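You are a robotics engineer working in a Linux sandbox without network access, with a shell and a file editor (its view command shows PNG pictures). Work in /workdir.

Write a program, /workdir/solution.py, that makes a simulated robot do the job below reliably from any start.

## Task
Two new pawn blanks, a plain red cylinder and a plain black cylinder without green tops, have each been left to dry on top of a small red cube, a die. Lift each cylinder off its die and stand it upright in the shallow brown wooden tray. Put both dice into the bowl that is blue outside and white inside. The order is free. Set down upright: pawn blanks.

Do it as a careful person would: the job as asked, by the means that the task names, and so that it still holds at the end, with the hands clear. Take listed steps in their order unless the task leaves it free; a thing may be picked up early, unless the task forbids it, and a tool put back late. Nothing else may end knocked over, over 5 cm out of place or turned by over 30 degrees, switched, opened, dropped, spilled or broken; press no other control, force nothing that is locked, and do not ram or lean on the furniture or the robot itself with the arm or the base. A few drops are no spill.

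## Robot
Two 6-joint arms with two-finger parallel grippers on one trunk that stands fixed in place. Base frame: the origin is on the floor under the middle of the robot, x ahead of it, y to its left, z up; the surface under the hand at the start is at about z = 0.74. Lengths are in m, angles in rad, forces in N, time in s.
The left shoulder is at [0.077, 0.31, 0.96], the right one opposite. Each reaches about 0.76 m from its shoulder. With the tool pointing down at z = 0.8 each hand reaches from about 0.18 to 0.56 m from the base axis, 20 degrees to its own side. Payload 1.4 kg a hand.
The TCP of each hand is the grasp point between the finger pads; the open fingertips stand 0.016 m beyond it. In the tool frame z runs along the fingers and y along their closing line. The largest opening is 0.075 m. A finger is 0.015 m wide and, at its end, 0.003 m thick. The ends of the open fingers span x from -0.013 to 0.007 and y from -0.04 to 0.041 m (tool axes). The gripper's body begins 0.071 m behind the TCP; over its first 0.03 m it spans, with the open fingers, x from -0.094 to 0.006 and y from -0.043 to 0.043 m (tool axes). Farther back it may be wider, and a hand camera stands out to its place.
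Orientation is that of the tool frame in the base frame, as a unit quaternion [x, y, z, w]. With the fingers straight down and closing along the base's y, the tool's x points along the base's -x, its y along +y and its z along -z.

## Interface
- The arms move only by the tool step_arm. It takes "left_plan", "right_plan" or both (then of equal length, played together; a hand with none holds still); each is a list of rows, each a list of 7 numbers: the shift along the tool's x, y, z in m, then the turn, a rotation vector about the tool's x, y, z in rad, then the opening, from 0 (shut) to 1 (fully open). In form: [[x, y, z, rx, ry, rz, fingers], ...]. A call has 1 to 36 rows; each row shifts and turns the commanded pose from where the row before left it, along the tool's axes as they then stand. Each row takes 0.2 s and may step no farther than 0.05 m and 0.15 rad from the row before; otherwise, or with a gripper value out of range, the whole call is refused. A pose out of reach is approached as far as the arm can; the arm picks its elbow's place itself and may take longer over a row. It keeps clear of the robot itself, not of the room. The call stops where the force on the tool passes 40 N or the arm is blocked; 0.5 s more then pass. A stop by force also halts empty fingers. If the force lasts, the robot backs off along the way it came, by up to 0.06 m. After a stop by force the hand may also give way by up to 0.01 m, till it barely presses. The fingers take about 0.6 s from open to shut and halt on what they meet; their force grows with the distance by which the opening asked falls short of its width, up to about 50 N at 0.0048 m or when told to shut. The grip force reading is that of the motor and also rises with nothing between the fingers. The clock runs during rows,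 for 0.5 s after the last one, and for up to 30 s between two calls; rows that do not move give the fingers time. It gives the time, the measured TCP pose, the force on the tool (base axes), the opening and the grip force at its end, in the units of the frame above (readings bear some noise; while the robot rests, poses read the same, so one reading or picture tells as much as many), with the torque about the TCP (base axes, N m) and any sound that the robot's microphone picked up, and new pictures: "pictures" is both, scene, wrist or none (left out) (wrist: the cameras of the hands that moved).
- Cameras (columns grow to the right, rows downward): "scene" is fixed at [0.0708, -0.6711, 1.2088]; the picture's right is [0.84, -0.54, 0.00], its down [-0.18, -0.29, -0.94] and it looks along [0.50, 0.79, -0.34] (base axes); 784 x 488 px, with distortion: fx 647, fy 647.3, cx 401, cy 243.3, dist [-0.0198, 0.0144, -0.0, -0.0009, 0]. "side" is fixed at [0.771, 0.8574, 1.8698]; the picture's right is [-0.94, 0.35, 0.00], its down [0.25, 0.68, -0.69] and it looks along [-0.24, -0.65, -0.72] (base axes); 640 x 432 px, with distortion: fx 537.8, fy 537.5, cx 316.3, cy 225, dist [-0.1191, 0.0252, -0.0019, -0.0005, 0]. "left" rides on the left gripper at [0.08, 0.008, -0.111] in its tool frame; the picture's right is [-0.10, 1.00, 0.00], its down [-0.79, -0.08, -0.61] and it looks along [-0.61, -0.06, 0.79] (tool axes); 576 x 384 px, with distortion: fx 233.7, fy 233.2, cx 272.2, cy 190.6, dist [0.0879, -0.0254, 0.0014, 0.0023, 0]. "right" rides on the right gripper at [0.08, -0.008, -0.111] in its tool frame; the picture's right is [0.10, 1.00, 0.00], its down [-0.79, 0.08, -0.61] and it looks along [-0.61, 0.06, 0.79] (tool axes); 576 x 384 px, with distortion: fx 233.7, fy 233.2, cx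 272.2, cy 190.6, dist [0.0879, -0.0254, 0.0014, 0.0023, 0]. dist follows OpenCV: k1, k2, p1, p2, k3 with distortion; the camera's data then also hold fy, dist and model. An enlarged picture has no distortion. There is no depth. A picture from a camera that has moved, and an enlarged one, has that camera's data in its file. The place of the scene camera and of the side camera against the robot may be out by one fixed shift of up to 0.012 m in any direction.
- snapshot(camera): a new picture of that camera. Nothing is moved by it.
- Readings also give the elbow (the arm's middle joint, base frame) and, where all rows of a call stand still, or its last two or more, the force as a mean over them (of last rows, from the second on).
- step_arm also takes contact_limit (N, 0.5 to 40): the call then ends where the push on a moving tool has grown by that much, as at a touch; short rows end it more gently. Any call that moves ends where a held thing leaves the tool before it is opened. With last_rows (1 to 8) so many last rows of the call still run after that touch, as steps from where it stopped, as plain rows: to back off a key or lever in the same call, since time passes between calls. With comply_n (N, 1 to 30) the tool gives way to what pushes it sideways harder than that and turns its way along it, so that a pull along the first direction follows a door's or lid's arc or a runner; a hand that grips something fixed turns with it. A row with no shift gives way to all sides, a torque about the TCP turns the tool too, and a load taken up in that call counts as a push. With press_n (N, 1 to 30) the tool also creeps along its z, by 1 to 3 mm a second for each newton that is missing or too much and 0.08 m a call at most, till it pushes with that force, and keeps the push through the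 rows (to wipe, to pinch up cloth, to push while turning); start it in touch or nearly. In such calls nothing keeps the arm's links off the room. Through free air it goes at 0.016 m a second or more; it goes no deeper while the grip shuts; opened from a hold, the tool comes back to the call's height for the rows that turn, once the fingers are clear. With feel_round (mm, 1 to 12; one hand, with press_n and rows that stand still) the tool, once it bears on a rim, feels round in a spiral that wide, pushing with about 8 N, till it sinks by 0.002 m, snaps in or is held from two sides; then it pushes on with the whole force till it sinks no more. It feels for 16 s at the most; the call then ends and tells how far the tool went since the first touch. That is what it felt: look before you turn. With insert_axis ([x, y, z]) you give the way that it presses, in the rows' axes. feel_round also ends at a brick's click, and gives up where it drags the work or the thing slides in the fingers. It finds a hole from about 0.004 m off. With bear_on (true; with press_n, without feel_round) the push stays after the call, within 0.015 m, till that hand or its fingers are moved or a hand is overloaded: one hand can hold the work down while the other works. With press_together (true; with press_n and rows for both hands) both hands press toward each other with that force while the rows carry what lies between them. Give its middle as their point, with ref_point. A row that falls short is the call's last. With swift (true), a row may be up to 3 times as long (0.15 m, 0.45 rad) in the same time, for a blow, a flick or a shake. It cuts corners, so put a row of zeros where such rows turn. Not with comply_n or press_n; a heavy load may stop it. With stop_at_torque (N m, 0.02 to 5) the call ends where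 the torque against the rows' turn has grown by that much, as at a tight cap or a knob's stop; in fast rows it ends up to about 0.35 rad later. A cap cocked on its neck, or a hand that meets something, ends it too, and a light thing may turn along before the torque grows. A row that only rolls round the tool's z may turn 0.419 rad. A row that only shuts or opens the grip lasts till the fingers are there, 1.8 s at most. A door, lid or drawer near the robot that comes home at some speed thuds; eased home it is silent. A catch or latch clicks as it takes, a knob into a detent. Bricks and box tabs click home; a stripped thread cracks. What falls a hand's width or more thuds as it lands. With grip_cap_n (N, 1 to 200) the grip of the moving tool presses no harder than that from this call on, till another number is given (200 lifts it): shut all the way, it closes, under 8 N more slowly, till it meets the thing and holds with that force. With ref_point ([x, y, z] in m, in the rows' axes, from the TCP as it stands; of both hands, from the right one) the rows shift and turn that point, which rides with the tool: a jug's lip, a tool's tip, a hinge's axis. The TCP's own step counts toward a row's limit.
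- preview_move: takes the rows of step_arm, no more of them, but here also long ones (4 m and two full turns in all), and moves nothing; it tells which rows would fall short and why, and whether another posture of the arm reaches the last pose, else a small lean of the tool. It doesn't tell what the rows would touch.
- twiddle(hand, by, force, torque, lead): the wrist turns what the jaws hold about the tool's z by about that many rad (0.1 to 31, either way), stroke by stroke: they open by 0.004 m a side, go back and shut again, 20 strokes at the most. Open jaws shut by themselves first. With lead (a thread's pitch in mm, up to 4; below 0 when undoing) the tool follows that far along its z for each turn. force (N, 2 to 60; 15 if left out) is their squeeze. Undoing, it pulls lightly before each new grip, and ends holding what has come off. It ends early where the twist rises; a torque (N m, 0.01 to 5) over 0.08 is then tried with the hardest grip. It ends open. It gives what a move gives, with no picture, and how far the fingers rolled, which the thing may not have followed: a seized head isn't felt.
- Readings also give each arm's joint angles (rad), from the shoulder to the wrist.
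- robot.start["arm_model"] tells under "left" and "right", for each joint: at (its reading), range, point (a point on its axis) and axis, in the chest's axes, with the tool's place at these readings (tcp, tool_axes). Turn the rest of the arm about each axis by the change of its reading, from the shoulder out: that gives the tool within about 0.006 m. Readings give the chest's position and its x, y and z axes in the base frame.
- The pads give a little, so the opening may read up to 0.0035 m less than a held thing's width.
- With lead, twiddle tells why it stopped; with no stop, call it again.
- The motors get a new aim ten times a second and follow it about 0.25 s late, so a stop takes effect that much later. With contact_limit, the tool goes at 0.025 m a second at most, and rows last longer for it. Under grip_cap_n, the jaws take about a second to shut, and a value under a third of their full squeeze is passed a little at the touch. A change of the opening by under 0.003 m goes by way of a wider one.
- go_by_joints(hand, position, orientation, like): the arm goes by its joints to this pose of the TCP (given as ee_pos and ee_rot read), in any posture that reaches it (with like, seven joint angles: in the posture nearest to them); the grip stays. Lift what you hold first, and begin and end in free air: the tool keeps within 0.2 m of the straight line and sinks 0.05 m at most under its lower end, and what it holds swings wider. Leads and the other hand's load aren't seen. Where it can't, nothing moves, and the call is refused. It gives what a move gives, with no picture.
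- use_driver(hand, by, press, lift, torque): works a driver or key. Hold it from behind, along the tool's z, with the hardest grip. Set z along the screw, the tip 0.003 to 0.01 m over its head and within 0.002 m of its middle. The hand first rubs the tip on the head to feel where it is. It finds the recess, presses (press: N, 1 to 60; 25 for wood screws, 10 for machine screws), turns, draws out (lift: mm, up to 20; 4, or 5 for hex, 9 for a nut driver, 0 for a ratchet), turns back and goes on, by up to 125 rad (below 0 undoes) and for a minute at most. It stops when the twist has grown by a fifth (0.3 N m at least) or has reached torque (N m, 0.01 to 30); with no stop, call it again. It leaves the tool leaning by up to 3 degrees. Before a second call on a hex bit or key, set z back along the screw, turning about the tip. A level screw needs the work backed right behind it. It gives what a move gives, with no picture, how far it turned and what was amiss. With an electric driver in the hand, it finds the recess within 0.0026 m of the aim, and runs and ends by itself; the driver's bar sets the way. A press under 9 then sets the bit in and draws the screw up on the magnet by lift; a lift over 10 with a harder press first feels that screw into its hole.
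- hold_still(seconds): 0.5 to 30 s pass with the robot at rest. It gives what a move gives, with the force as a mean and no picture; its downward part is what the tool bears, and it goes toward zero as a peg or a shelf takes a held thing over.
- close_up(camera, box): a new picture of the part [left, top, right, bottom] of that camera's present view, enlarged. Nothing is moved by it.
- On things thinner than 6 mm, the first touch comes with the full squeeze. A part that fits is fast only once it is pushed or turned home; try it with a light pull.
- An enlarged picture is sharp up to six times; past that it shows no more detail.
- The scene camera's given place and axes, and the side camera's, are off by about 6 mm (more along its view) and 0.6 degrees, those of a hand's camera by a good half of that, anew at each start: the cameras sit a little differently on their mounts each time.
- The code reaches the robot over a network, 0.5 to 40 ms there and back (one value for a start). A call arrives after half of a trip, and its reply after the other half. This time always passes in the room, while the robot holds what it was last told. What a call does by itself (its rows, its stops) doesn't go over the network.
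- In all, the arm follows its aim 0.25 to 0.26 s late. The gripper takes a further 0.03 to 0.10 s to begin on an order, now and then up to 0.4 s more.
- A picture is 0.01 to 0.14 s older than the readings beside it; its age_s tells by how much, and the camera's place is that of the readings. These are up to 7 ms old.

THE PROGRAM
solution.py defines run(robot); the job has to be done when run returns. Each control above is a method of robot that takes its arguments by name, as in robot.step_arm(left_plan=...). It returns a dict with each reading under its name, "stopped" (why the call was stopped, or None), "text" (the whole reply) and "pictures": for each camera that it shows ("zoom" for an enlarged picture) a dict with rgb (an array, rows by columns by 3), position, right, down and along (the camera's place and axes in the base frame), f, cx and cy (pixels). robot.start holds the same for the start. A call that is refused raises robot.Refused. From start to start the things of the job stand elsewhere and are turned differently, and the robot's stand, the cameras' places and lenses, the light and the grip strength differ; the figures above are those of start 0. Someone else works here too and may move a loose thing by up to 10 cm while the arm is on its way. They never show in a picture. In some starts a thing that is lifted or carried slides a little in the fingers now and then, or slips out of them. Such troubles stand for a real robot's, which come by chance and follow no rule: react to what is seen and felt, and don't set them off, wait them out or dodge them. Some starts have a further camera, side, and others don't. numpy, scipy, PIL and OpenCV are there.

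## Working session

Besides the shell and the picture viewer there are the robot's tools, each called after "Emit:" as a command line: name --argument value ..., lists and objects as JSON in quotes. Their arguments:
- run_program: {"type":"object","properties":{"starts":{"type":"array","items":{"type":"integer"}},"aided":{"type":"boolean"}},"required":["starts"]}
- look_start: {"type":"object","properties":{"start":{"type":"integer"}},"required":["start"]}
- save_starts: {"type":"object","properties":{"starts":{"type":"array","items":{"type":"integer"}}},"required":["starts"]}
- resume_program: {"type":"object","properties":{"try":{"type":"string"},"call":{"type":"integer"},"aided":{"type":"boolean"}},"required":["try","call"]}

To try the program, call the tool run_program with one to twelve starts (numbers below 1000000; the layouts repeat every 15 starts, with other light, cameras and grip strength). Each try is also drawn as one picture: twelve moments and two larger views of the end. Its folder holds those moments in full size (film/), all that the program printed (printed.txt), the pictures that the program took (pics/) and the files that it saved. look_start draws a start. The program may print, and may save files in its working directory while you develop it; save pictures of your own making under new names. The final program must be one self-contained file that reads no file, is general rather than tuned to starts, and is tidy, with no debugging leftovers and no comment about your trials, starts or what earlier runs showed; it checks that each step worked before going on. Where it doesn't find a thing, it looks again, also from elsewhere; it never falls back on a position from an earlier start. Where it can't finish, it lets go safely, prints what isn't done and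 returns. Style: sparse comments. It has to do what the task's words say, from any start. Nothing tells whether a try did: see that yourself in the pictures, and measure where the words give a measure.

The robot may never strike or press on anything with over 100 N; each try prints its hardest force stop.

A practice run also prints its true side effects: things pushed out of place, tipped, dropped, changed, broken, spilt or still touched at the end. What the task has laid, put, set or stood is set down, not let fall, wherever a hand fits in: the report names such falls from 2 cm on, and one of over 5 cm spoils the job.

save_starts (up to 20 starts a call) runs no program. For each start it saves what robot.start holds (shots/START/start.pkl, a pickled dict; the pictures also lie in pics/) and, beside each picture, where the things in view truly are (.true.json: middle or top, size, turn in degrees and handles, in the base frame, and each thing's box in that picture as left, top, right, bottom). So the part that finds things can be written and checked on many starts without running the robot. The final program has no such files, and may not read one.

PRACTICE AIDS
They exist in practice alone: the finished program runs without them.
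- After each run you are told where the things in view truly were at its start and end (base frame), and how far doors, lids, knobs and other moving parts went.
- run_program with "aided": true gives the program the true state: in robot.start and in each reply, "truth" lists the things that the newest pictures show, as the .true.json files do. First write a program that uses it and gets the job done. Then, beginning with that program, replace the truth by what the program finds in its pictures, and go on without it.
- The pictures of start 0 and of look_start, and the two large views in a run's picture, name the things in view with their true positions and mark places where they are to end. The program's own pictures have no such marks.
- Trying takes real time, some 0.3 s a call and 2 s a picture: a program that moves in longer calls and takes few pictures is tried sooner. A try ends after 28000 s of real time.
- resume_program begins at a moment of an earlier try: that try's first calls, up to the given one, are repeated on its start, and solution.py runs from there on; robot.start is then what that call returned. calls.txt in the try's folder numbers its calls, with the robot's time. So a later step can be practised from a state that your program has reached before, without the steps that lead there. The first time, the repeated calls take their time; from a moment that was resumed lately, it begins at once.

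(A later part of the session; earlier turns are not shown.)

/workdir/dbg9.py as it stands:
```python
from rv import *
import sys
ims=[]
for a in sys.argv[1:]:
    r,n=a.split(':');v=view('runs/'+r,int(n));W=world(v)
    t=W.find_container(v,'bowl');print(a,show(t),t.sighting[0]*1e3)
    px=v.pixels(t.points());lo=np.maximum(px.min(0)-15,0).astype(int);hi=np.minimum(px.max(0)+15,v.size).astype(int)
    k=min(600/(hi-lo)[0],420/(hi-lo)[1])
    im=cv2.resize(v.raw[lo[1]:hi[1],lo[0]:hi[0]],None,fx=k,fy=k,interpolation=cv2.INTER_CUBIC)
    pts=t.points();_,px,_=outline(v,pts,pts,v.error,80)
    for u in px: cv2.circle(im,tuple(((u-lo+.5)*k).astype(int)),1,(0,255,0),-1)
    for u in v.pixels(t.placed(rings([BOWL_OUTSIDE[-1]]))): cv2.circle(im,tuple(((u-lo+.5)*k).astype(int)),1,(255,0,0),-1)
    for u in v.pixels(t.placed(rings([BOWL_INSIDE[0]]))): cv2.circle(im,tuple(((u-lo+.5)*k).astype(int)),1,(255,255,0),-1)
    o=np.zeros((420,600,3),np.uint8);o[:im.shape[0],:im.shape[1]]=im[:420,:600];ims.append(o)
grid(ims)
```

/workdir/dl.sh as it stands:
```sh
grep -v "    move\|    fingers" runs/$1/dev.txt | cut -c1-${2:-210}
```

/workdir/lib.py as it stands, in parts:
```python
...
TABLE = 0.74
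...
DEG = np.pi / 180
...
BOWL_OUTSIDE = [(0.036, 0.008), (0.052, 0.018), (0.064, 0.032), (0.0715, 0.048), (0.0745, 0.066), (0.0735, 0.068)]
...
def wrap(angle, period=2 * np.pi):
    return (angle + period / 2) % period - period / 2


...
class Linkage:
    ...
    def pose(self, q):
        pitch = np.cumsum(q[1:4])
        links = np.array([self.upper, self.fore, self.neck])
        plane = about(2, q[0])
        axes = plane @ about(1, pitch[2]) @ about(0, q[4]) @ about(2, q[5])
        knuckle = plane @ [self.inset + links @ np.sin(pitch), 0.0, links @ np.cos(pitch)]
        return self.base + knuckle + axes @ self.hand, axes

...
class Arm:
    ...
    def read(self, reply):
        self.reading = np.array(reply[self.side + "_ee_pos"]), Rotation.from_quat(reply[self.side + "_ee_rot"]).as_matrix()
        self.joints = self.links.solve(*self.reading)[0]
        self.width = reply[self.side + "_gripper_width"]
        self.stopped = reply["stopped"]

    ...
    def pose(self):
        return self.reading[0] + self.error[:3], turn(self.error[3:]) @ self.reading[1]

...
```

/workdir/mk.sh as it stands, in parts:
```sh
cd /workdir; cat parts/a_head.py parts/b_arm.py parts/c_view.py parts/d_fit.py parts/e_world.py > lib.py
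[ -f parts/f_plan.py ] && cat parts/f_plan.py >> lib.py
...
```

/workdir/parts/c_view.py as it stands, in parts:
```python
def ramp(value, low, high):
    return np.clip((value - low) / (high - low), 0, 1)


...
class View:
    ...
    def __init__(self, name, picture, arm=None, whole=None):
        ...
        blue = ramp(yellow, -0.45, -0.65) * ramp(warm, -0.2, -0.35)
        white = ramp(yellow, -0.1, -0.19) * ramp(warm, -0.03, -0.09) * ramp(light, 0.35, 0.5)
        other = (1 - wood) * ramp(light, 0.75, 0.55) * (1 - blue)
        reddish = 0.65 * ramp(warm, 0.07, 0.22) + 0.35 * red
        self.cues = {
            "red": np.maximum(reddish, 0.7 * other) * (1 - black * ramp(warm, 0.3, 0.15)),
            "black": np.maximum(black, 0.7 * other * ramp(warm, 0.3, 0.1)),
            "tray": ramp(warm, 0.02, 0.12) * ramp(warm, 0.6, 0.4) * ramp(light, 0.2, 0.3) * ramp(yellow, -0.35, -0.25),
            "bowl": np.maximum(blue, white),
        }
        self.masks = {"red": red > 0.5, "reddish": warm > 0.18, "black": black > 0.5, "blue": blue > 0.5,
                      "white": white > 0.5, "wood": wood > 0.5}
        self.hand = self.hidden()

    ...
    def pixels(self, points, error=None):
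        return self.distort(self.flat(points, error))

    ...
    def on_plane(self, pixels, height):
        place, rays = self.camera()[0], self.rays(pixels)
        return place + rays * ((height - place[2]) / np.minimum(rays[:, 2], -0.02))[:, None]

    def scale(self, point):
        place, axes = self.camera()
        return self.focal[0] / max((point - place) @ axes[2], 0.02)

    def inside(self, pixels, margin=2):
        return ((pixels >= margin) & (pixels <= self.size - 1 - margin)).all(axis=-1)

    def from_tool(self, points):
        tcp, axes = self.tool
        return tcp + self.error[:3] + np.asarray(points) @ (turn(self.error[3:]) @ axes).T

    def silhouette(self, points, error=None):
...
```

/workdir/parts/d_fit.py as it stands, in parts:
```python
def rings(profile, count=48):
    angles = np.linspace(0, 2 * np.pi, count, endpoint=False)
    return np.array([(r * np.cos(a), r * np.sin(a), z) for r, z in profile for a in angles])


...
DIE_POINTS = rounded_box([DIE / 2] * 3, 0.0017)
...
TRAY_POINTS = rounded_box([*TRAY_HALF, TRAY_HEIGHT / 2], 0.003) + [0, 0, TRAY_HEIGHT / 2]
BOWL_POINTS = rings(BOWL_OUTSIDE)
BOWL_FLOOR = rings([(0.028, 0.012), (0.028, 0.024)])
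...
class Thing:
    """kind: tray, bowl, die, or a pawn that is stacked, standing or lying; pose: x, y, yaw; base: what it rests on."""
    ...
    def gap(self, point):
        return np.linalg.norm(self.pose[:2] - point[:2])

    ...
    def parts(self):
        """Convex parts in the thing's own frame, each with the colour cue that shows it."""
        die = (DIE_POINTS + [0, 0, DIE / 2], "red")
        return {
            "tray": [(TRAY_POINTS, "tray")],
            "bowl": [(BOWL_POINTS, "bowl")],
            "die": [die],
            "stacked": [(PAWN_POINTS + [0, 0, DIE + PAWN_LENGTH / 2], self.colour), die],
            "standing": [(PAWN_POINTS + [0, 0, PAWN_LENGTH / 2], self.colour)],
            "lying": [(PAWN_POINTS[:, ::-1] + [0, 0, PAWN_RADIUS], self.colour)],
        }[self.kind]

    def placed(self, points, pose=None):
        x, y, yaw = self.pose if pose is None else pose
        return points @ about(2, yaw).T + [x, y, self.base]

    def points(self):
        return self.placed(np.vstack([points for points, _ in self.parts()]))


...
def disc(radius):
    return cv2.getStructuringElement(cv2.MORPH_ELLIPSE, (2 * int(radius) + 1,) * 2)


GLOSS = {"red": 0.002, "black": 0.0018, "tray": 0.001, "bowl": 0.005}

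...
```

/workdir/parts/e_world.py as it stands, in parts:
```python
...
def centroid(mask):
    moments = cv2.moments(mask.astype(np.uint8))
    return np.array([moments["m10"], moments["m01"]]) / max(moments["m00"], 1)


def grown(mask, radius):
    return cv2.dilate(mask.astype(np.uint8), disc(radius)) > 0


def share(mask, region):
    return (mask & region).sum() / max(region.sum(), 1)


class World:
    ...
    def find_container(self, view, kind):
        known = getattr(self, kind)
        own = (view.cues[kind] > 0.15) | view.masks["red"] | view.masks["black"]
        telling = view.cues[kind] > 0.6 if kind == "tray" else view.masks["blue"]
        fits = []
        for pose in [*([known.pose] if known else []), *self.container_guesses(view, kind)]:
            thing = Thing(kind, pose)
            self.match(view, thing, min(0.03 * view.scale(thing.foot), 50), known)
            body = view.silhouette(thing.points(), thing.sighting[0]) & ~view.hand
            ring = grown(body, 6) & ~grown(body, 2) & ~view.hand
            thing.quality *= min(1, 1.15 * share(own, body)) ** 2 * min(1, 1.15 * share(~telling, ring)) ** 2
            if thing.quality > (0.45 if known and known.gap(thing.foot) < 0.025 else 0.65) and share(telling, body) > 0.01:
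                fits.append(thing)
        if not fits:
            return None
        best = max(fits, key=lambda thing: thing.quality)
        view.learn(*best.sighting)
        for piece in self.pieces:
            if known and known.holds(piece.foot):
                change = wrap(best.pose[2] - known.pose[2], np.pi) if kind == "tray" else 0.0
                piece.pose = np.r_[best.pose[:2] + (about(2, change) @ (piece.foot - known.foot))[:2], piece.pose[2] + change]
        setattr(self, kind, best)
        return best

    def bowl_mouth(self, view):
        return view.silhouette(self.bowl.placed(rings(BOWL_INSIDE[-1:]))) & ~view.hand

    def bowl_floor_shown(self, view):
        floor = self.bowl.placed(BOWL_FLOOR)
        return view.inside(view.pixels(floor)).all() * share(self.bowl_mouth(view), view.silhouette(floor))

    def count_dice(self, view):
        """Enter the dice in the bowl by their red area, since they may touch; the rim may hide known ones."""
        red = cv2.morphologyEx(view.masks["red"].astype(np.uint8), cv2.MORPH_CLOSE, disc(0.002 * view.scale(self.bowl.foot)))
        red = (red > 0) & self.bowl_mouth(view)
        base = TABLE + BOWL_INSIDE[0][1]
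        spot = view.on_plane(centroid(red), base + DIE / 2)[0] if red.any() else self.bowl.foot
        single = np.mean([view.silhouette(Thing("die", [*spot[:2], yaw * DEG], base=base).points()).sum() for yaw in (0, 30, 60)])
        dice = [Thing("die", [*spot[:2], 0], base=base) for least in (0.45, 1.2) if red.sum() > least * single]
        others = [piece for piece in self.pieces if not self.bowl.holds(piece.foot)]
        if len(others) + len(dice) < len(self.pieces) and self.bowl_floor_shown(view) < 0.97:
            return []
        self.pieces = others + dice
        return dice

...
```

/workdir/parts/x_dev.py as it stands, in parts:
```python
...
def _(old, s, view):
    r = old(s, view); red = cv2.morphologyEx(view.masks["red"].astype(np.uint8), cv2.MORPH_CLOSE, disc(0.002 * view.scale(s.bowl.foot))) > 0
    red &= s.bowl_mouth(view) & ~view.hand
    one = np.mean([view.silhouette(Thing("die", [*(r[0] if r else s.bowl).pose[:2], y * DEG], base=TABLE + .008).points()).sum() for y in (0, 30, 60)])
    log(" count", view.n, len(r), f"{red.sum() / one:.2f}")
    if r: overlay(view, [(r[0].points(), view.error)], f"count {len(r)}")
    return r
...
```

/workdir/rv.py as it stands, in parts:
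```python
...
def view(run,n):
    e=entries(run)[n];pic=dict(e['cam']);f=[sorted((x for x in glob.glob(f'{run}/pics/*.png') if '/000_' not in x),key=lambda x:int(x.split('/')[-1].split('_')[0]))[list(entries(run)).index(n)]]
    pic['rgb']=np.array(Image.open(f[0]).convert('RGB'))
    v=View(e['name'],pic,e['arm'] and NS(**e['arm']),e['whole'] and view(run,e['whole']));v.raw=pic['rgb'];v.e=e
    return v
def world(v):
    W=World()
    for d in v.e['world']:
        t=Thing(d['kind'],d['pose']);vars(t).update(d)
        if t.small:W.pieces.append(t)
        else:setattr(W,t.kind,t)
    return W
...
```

View /workdir/v/a.png

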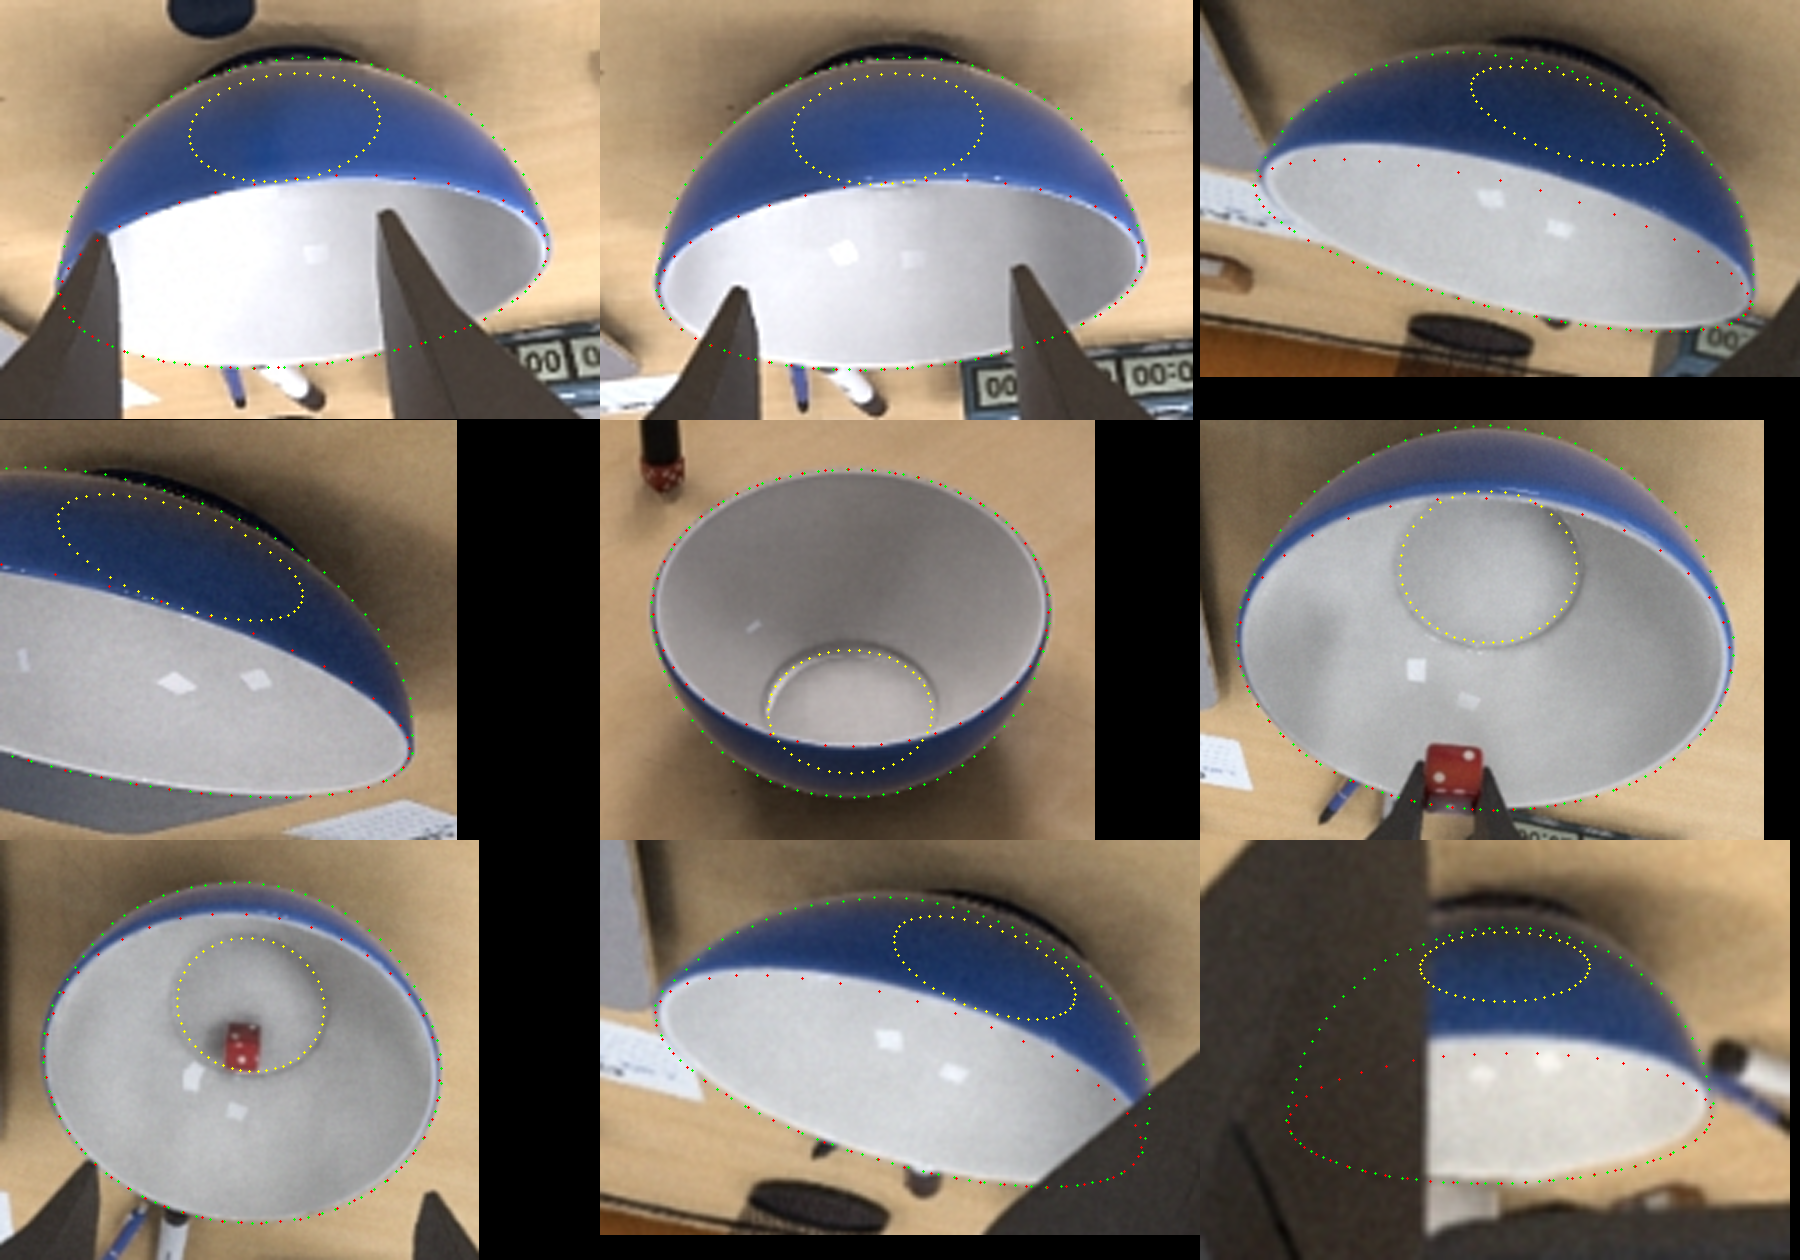

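```bash
cd /workdir && awk '$1>=128 && $1<=139' runs/007_start6/dev.txt | cut -c1-170; echo; awk '$1>=30 && $1<=43' runs/007_start6/dev.txt | cut -c1-170; echo; sh dl.sh 007_start9 170 | sed -n '30,100p'; sh dl.sh 007_start6 150 | tail -22
```

```text
128 140.0  in hand 128 met 0.73/1 w 17.2 middle [1.8 0.1 9.7] change [0.2 0.0 0.7] upright 49.6 change 0.1
128 140.0 scan 127 left tray(734,133,92)q0.92 d[-0.7  0.0  4.9] w[ 0.2 -0.4 -0.5]
128 140.0 DELIVER 5.3 tray standing (array([723.8, 102.0, 745.0]), -2, 53) 0.1s
129 141.7     move l 3 to [717.2 102.1 797.5] [-1.6 52.6] off [ 0.0 -0.6  2.2] F [-5.7  2.3  1.4]
130 143.1     move l 2 to [717.2 102.1 775.5] [-1.6 52.6] off [-1.0  0.2 -2.9] F [-2.5  2.0  2.5]
131 143.8     move l 1 to [717.2 102.1 771.0] [-1.6 52.6] off [ 0.0 -0.4 -1.0] F [-6.0  1.2  2.0]
132 144.7     move l 1 to [717.2 102.1 768.5] [-1.6 52.6] off [2.3 0.8 1.7] F [-4.3  1.7  0.3]
133 145.8     move l 1 to [717.2 102.1 766.0] [-1.6 52.6] off [ 2.4 -2.5  3.4] F [-4.8  1.7  4.8]
134 146.5     move l 1 to [717.2 102.1 763.5] [-1.6 52.6] off [3.2 0.2 5.8] F [-6.1  1.5  3.4]
135 147.6     move l 1 to [720.4 102.3 769.2] [-1.8 53.3] off [ 1.5 -1.1  0.4] F [-8.8  3.1  1.2]
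135 147.6  touch rel. expected [ 4.7 -0.9  2.2]
136 149.8     fingers 0.032 w 31.7 moved [ 0.3 -0.1  0.5]
137 151.1     move l 1 to [714.5 103.4 810.1] [-1.6 52.6] off [ -2.7   1.3 -10.9] F [ 3.4 -0.7 -2.4]
138 152.4     move l 1 to [707.9 105.9 865.0] [-1.5 51.8] off [-1.8  0.4 -3.1] F [ 2.9 -0.9 -2.4]
139 154.0     move l 5 to [615.8 126.2 898.7] [-16.6  32.0] off [-0.5 -1.4 -2.0] F [ 0.9  0.0 -1.6]

 30  26.2  in hand 30 met 0.79/1 w 17.2 middle [0.7 0.2 8.7] change [ 0.2 -0.2 -0.1] upright 47.3 change -0.0
 30  26.2 scan 29 left tray(733,137,94)q0.92 d[-1.8  2.8  4.9] w[-0.1 -0.5  0.6]
 30  26.2 DELIVER 2.5 tray standing (array([732.3, 153.1, 745.0]), -12, 50) 0.0s
 31  27.7     move l 3 to [726.2 154.3 796.2] [-12.3  50.3] off [-0.4  1.3 -2.1] F [6.4 0.1 1.1]
 32  29.0     move l 2 to [726.2 154.3 774.2] [-12.3  50.3] off [-0.2 -0.8  0.6] F [-0.7  0.4  1.3]
 33  29.7     move l 1 to [726.2 154.3 772.2] [-12.3  50.3] off [-1.0  1.1 -3.2] F [3.1 0.1 1.3]
 34  30.6     move l 1 to [726.2 154.3 772.2] [-12.3  50.3] off [-0.4 -1.2 -2.0] F [0.8 1.1 0.1]
 35  31.4     move l 1 to [726.2 154.3 769.7] [-12.3  50.3] off [ 0.4  0.7 -1.1] F [-5.6  1.4  0.8]
 36  32.3     move l 1 to [726.2 154.3 767.2] [-12.3  50.3] off [0.3 1.0 0.9] F [-7.8  1.6  2.2]
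 37  33.0     move l 1 to [726.2 154.3 764.7] [-12.3  50.3] off [ 0.2 -1.1  3.2] F [-9.3  1.9  4.5]
 38  33.7     move l 1 to [726.2 154.3 762.2] [-12.3  50.3] off [2.6 0.1 5.2] F [-9.9  1.6  4.8]
 39  34.6     move l 1 to [728.7 154.4 767.4] [-11.9  51.1] off [ 1.8 -1.5  0.9] F [-4.9  1.7  0.3]
 39  34.6  touch rel. expected [ 4.4 -1.4  2.1]
 40  36.1     fingers 0.032 w 32.1 moved [-3.5  0.9 -6.0]
 41  37.5     move l 1 to [723.1 154.6 802.3] [-12.3  50.3] off [ -4.2   1.2 -12.0] F [ 7.8 -1.9 -2.7]
 42  38.8     move l 1 to [715.0 156.7 865.0] [-12.6  49.2] off [-1.4  0.4 -2.6] F [ 6.9 -2.2 -2.1]
 43  40.3     move l 5 to [622.4 168.5 898.7] [-12.3  32.0] off [ 1.9 -0.4  0.3] F [15.1 -2.0  0.9]

 64  55.3  touch rel. expected [ 2.8 -2.5  0.2]
 69  61.2 scan 69 left bowl(678,-46,2)q0.54 tray(634,134,180)q0.79 standing-b(670,132,-2)q0.98 standing-r(606,132,2)q0.96 d[-0.4  1.4  1.2] w[-0.3 -3.9  0.2]
 69  61.2 GRASP die(480,154,85)q0.00 11.3 ('right', 79, 39, 0.046) 0.3s
 72  70.4 scan 72 right tray(634,136,181)q0.98 die(480,155,-1)q0.85 d[-0.1 -2.3 -1.7] w[-1.0  1.0 -0.9]
 73  70.4  examine 73 die(480,155,-1)q0.85 -> die(480,156,0)q0.86
 73  70.4 GRASP die(480,156,0)q0.86 11.0 ('right', 84, 39, 0.046) 0.1s
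 76  72.7  refine 76 False die(480,156,0)q0.86 q0.00/1 change [-0.1 -2.2 -0.4] d[-0.2 -2.5 -0.9] w[-1.1  0.9 -0.8]
 76  72.7 SETBACK the die is not where it was
 80  81.5  examine 80 die(499,61,10)q0.71 -> die(499,60,9)q0.85
 80  81.5 scan 79 left tray(633,133,-1)q0.85 standing-r(606,132,2)q0.99 die(479,6,0)q0.73 die(499,60,9)q0.85 d[0.4 2.5 2.0] w[-0.0 -3.1  0.5]
 80  81.5 GRASP die(499,60,9)q0.85 10.5 ('right', 9, 30, 0.046) 0.3s
 83  90.2 scan 83 right bowl(684,-46,1)q0.75 tray(632,132,0)q0.89 die(498,59,11)q0.90 die(478,4,-2)q0.85 d[-1.9  0.1 -1.1] w[-1.0  0.1 -1.4]
 84  90.2  examine 84 die(498,59,11)q0.90 -> die(497,59,9)q0.90
 84  90.2 GRASP die(497,59,9)q0.90 16.8 ('right', 9, 30, 0.046) 0.1s
 87  92.4  refine 87 True die(498,58,9)q0.90 q0.91/1 change [-0.0 -2.7  1.1] d[-1.9  1.3 -1.4] w[-0.9  0.3 -1.4]
 90  93.8  refine 90 True die(499,58,9)q0.90 q0.91/1 change [ 2.4 -0.9 -0.9] d[-3.3  1.4 -1.0] w[-1.0 -0.3 -1.3]
 99 100.6  in hand 99 met 0.88/1 w 14.8 middle [-0.4  0.0 13.6] change [ 0.6  0.0 -1.0] upright 29.5 change -0.2
 99 100.6 DELIVER 16.5 bowl die (array([684.0, -46.2, 764.0]), 22, 46) 0.1s
102 103.4  in hand 102 met 0.57/2 w 14.8 middle [-0.2  0.1 13.1] change [ 0.2  0.1 -0.6] upright 26.9 change -2.6
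102 103.4 scan 101 right bowl(683,-46,-3)q0.85 tray(633,128,1)q0.84 d[-1.9  2.8 -6.7] w[-0.4  0.7 -1.2]
102 103.4 DELIVER 14.6 bowl die (array([688.0, -34.1, 764.0]), 23, 46) 0.1s
106 108.0  touch rel. expected [ 5.3  3.2 12.6]
106 108.0 SETBACK the die did not come down on its place
109 108.7  in hand 109 met 0.35/2 w 14.8 middle [-0.2  0.1 13.1] change [0.0 0.0 0.0] upright 26.9 change 0.0
109 108.7 DELIVER 14.6 bowl die (array([688.0, -34.1, 764.0]), 23, 46) 0.1s
112 110.1  in hand 112 met 0.59/2 w 14.8 middle [ 0.4  0.1 12.7] change [ 0.5  0.0 -0.4] upright 27.4 change 0.5
112 110.1 scan 111 right bowl(682,-45,0)q0.87 tray(633,128,1)q0.85 d[-0.4  0.9 -7.2] w[-0.3  0.8 -1.1]
112 110.1 DELIVER 14.2 bowl die (array([687.1, -32.6, 764.0]), 23, 46) 0.1s
118 116.2  touch rel. expected [ 1.0 -0.6  6.4]
124 122.9  count 124 0 0.38
124 122.9 scan 123 right bowl(682,-43,-16)q0.81 tray(633,130,1)q0.95 d[-0.8 -1.3 -4.6] w[-0.8  0.8 -1.2]
124 122.9 GRASP die(478,4,-2)q0.85 19.1 ('right', -2, 30, 0.046) 0.4s
126 125.5 scan 126 right bowl(688,-40,8)q0.60 tray(633,131,1)q0.88 die(479,2,1)q0.92 d[-0.5 -0.8 -1.3] w[-1.0  0.1 -1.1]
127 125.5  examine 127 die(479,2,1)q0.92 -> die(479,1,1)q0.86
127 125.5 GRASP die(479,1,1)q0.86 19.4 ('right', 1, 30, 0.046) 0.2s
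130 127.8  refine 130 True die(479,1,0)q0.86 q0.91/1 change [-1.0 -0.3  3.0] d[-0.8  0.3 -0.9] w[-1.4  0.4 -1.1]
133 129.2  refine 133 True die(480,1,-1)q0.86 q0.92/1 change [ 2.2 -0.6 -0.8] d[-1.8  0.3 -0.3] w[-0.9 -0.0 -1.1]
142 137.4  in hand 142 met 0.93/1 w 15.2 middle [-1.5  0.1 13.7] change [-2.6  0.1 -0.5] upright 31.2 change 1.2
142 137.4 DELIVER 17.8 bowl die (array([688.4, -40.1, 778.0]), 22, 46) 0.1s
145 140.0  in hand 145 met 0.52/2 w 15.2 middle [-2.1 -0.2 14.5] change [-0.6 -0.3  0.8] upright 30.3 change -1.0
145 140.0 scan 144 right bowl(685,-45,-1)q0.86 tray(634,129,181)q0.84 d[-0.6  3.0 -6.9] w[-0.4  0.8 -1.0]
145 140.0 DELIVER 16.9 bowl die (array([696.7, -50.0, 778.0]), 21, 46) 0.1s
151 146.4  touch rel. expected [-0.3  0.1 -1.6]
157 152.1  count 157 0 0.86
157 152.1 scan 156 right bowl(683,-42,-6)q0.79 tray(634,131,1)q0.95 d[ 0.1 -0.1 -4.8] w[-0.7  0.9 -1.1]
159 154.4 scan 159 right bowl(684,-42,1)q0.77 tray(634,131,1)q0.91 d[-0.9  0.0 -4.4] w[-1.0  0.6 -1.2]
159 154.4 SETBACK the red pawn blank does not show where it was left
162 155.6  count 162 0 0.69
162 155.6 scan 161 right bowl(683,-40,5)q0.83 tray(633,132,1)q0.86 d[-0.1 -0.5 -3.6] w[-1.0  0.4 -1.1]
164 158.4  count 164 0 0.00
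164 158.4 scan 164 right bowl(684,-40,7)q0.90 tray(632,132,1)q0.90 d[-0.2  0.2 -3.7] w[-0.9 -0.4 -1.3]
167 161.2  count 167 0 0.52
167 161.2 scan 166 right bowl(685,-41,8)q0.78 tray(633,132,1)q0.88 d[-1.8  1.0 -4.7] w[-1.0  0.4 -0.9]
170 163.4  count 170 0 0.88
170 163.4 scan 169 right bowl(683,-42,2)q0.83 tray(633,132,1)q0.97 d[-0.9  1.6 -4.5] w[-1.2  0.9 -0.9]
172 166.7 scan 172 right bowl(685,-41,-3)q0.81 tray(632,130,1)q0.95 d[-2.2  0.7 -2.8] w[-0.9 -0.0 -1.1]
174 168.7 scan 174 right d[-1.4  0.4 -1.8] w[-0.9 -0.0 -1.0]
177 170.7  count 177 0 0.48
177 170.7 scan 176 right bowl(687,-41,1)q0.80 tray(632,132,1)q0.72 d[-2.1 -0.5 -1.3] w[-1.8 -0.8 -1.0]
180 177.4 scan 180 left bowl(684,-41,-5)q0.66 tray(632,134,0)q0.92 d[1.3 0.8 1.7] w[-0.6 -3.6  0.9]
182 179.2 scan 182 left tray(633,133,0)q0.89 d[0.1 1.4 1.2] w[-0.3 -3.4  0.9]
185 181.3  count 185 0 0.87
186 181.3  examine 186 standing-r(607,133,3)q0.95 -> standing-r(610,133,-4)q0.94
186 181.3 scan 184 left bowl(685,-41,-1)q0.89 tray(634,134,180)q0.80 standing-b(671,133,-2)q0.98 standing-r(610,133,-4)q0.94 d[-1.8  0.4  1.7] w[-1.2 -4.0  1.0]
188 183.7 scan 188 left bowl(683,-42,-0)q0.64 tray(634,134,-0)q0.80 standing-b(671,134,1)q0.99 standing-r(607,133,14)q0.98 d[-0.6 -0.3  0.8] w[ 0.2 -3.8  1.0]
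189 187.5 END
319 371.9 GRASP die(478,116,1)q0.93 7.1 ('right', 1, 33, 0.046) 0.1s
319 371.9 GRASP die(478,116,1)q0.93 7.1 ('right', 1, 33, 0.046) 0.2s
321 375.6 scan 321 right bowl(644,-62,-5)q0.73 tray(747,152,264)q0.79 die(478,119,-4)q0.93 d[-0.1 -0.1 -6.6] w[-0.1  1.7  1.5]
322 375.6  examine 322 die(478,119,-4)q0.93 -> die(476,120,-2)q0.89
322 375.6 GRASP die(476,120,-2)q0.89 7.2 ('right', 88, 33, 0.046) 0.1s
322 375.6 GRASP die(476,120,-2)q0.89 7.2 ('right', 88, 33, 0.046) 0.2s
324 379.6 scan 324 right tray(740,151,270)q0.72 die(478,118,1)q0.92 d[ 3.7  0.6 -1.7] w[-0.8  2.3  1.2]
325 379.6  examine 325 die(478,118,1)q0.92 -> die(479,117,1)q0.92
325 379.6 GRASP die(479,117,1)q0.92 7.1 ('right', 1, 33, 0.046) 0.1s
325 379.6 GRASP die(479,117,1)q0.92 7.1 ('right', 1, 33, 0.046) 0.2s
327 383.4 scan 327 right bowl(643,-63,-8)q0.68 tray(738,151,89)q0.75 die(478,118,84)q0.92 d[ 2.9  0.6 -5.2] w[-1.0  2.4  1.4]
328 383.4  examine 328 die(478,118,84)q0.92 -> die(477,118,-1)q0.90
328 383.4 GRASP die(477,118,-1)q0.90 5.4 ('right', 89, 30, 0.046) 0.1s
328 383.4 GRASP die(477,118,-1)q0.90 5.4 ('right', 89, 30, 0.046) 0.2s
330 387.5 scan 330 right tray(734,146,91)q0.65 die(477,117,1)q0.88 d[ 0.9  1.2 -2.2] w[-1.5  2.7  1.5]
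331 387.5  examine 331 die(477,117,1)q0.88 -> die(477,115,91)q0.92
331 387.5 GRASP die(477,115,91)q0.92 5.5 ('right', 1, 30, 0.046) 0.1s
331 387.5 GRASP die(477,115,91)q0.92 5.5 ('right', 1, 30, 0.046) 0.2s
333 391.4 scan 333 right bowl(643,-62,-6)q0.72 tray(748,148,81)q0.76 die(477,119,-4)q0.93 d[-0.1 -0.4 -5.5] w[0.3 1.5 1.4]
334 391.4  examine 334 die(477,119,-4)q0.93 -> die(476,120,-1)q0.89
334 391.4 GRASP die(476,120,-1)q0.89 7.3 ('right', 89, 33, 0.046) 0.1s
335 397.1 END
```

```bash
cd /workdir && cat > ed.py <<'EOF'
def sub(f,a,b,n=1):
    f='/workdir/parts/'+f
    s=open(f).read(); assert s.count(a)>=1,(f,a); assert n==0 or s.count(a)==n,(f,a,s.count(a)); open(f,'w').write(s.replace(a,b))
def between(f,a,b,new):
    f='/workdir/parts/'+f
    s=open(f).read(); i=s.index(a); j=s.index(b,i) if b else len(s); open(f,'w').write(s[:i]+new+s[j:])
EOF
python3 - <<'EOF'
from ed import *
f='c_view.py'
sub(f,'''            "bowl": np.maximum(blue, white),
''','''            "bowl": np.maximum(blue, white),
            "white": white * ramp(yellow, -0.55, -0.38),
''')
sub(f,'''"blue": blue > 0.5,
                      "white": white > 0.5, "wood": wood > 0.5}''','''"blue": blue > 0.5, "wood": wood > 0.5}''')
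f='d_fit.py'
sub(f,'''"bowl": [(BOWL_POINTS, "bowl")],''','''"bowl": [(BOWL_RIM, "white")],''')
sub(f,'''        return self.placed(np.vstack([points for points, _ in self.parts()]))''','''        return self.placed(BOWL_POINTS if self.kind == "bowl" else np.vstack([points for points, _ in self.parts()]))''')
sub(f,'''BOWL_POINTS = rings(BOWL_OUTSIDE)''','''BOWL_POINTS, BOWL_RIM = rings(BOWL_OUTSIDE), rings(BOWL_OUTSIDE[-1:], 90)''')
sub(f,'"bowl": 0.005}','"white": 0.0}')
f='e_world.py'
sub(f,'''            body = view.silhouette(thing.points(), thing.sighting[0]) & ~view.hand
            ring = grown(body, 6) & ~grown(body, 2) & ~view.hand
            thing.quality *= min(1, 1.15 * share(own, body)) ** 2 * min(1, 1.15 * share(~telling, ring)) ** 2
            if thing.quality > (0.45 if known and known.gap(thing.foot) < 0.025 else 0.65) and share(telling, body) > 0.01:
                fits.append(thing)
        if not fits:
            return None
        best = max(fits, key=lambda thing: thing.quality)
''','''            whole = view.silhouette(thing.points(), thing.sighting[0])
            body, ring = whole & ~view.hand, grown(whole, 6) & ~grown(whole, 2) & ~view.hand
            thing.quality *= min(1, 1.15 * share(own, body)) ** 2 * min(1, 1.15 * share(~telling, ring)) ** 2
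            shown = share(body, whole) * view.inside(view.pixels(thing.points())).mean()
            stayed = bool(known) and known.gap(thing.foot) < 0.015 + known.doubt and (
                kind == "bowl" or abs(wrap(thing.pose[2] - known.pose[2], np.pi)) < 12 * DEG)
            if share(telling, body) > 0.01 and (thing.quality > 0.45 and shown > 0.5 if stayed else thing.quality > 0.6 and shown > 0.7):
                fits.append((thing.quality + 0.12 * stayed, thing))
        if not fits:
            return None
        best = max(fits, key=lambda option: option[0])[1]
''')
sub(f,'''view.masks["red"].astype(np.uint8), cv2.MORPH_CLOSE, disc(0.002 * view.scale(self.bowl.foot)))''','''view.masks["reddish"].astype(np.uint8), cv2.MORPH_CLOSE, disc(0.002 * view.scale(self.bowl.foot)))''')
sub(f,'''(red > 0) & self.bowl_mouth(view)''','''(red > 0) & ~grown(~self.bowl_mouth(view), 0.003 * view.scale(self.bowl.foot))''')
f='x_dev.py'
sub(f,'''red = cv2.morphologyEx(view.masks["red"]''','''red = cv2.morphologyEx(view.masks["reddish"]''')
sub(f,'red &= s.bowl_mouth(view) & ~view.hand','red &= ~grown(~s.bowl_mouth(view), 0.003 * view.scale(s.bowl.foot))')
EOF
sh mk.sh; python3 ev1.py | tail -6;  python3 dbg9.py 006_start10:41 006_start10:105 006_start0:19 007_start6:44 007_start6:75 007_start0:116 007_start0:131 007_start0:43 007_start9:101
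cat > ev2.py <<'EOF'
from rv import *
for run,ns in (('007_start0',[132,152]),('007_start9',[124,157,162,167,170,177,185]),('006_start10',[134,139,146])):
    o=run
    for n in ns:
        v=view('runs/'+run,n);W=world(v);b=W.bowl
        if v.e['grip']:
            g=v.e['grip'];v.hand|=v.silhouette(v.from_tool(g['middle']+1.35*DIE_POINTS@g['axes'].T))
        red=cv2.morphologyEx(v.masks["reddish"].astype(np.uint8), cv2.MORPH_CLOSE, disc(0.002*v.scale(b.foot)))>0
        red&=~grown(~W.bowl_mouth(v),.003*v.scale(b.foot))
        spot=v.on_plane(centroid(red),TABLE+.016)[0]
        one=np.mean([v.silhouette(Thing("die",[*spot[:2],y*DEG],base=TABLE+.008).points()).sum() for y in (0,30,60)])
        o+=f' {n}:{red.sum()/one:.2f}/{W.bowl_floor_shown(v):.2f}'
    print(o)
EOF
python3 ev2.py
```

```text
tray 8:0.95/11z1 12:0.91/3z-1 16:0.78/12z-0 19:0.84/5z3 37:0.75/5z5 51:0.85/14z4 55:0.96/12z-1 70:0.88/1z-3 83:0.86/3z2 87:0.95/4z2 103:0.90/5z1 117:0.70/10z1 131:0.80/15z-2
bowl 8:- 12:- 16:0.90/11z-1 19:0.89/6z2 37:- 51:0.91/12z-1 55:- 70:- 83:- 87:0.83/5z1 103:- 117:0.91/3z2 131:0.95/4z-3
tray 8:- 12:0.97/16z4 15:0.89/11z4 29:0.89/6z5 41:0.93/11z3 43:- 47:- 49:0.89/7z3 52:-
bowl 8:0.98/15z1 12:0.81/20z1 15:0.66/31z-3 29:- 41:- 43:0.91/9z2 47:0.97/19z-0 49:- 52:0.93/9z2
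tray 8:0.86/10z2 12:0.97/3z0 26:0.85/1z-0 39:0.89/3z-1 41:0.96/4z-0 59:0.77/1z0 72:0.92/2z1 88:- 103:0.91/5z-1 105:0.94/6z-2 119:-
bowl 8:0.96/4z-1 12:0.68/5z-2 26:- 39:0.96/9z-2 41:0.90/2z-3 59:0.64/14z-3 72:0.96/8z-1 88:0.91/3z-4 103:0.95/2z-2 105:0.89/3z-5 119:0.91/1z-4
006_start10:41 bowl(543,-8,5)q0.92 [ 8.32407423 -3.5615742  -4.19027239 -2.0636338  14.34302485 14.82558437]
006_start10:105 bowl(548,-8,1)q0.91 [15.26794244 -4.29131052 -5.57321588 -1.18940254 10.24609715 38.05102469]
006_start0:19 bowl(626,-174,149)q0.88 [  6.12651046 -11.54787802   3.31291555 -23.27804578 -53.60330272
  54.03341593]
007_start6:44 bowl(659,-78,2)q0.67 [ -0.97245023   2.83970795   3.063467    -1.87135701 -15.81133566
  12.06325473]
007_start6:75 bowl(659,-81,6)q0.87 [ 1.74235309  1.36112018 -2.7776694   9.50970178  6.68045931 -1.83869288]
007_start0:116 bowl(621,-171,14)q0.93 [ -2.43173628  -1.85031032   1.55246567 -32.83139817 -43.41717014
  16.80283159]
007_start0:131 bowl(620,-169,13)q0.97 [ -1.51916999  -1.54601737  -1.92015897 -26.10466967 -46.36281623
  22.86970731]
007_start0:43 bowl(613,-179,1)q0.90 [ -0.92709585  -0.18759181   1.20237176 -23.48502155 -47.22529606
  -4.71160778]
007_start9:101 bowl(682,-46,10)q0.89 [ -0.99822625   0.84659017  -6.31973992  -5.7823341   18.16330224
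 -21.76346003]
007_start0 132:0.78/1.00 152:0.78/1.00
007_start9 124:0.81/0.73 157:1.22/0.75 162:1.05/0.56 167:0.81/0.52 170:1.33/0.85 177:0.87/0.57 185:1.46/0.82
006_start10 134:1.49/1.00 139:1.50/1.00 146:1.50/1.00
```

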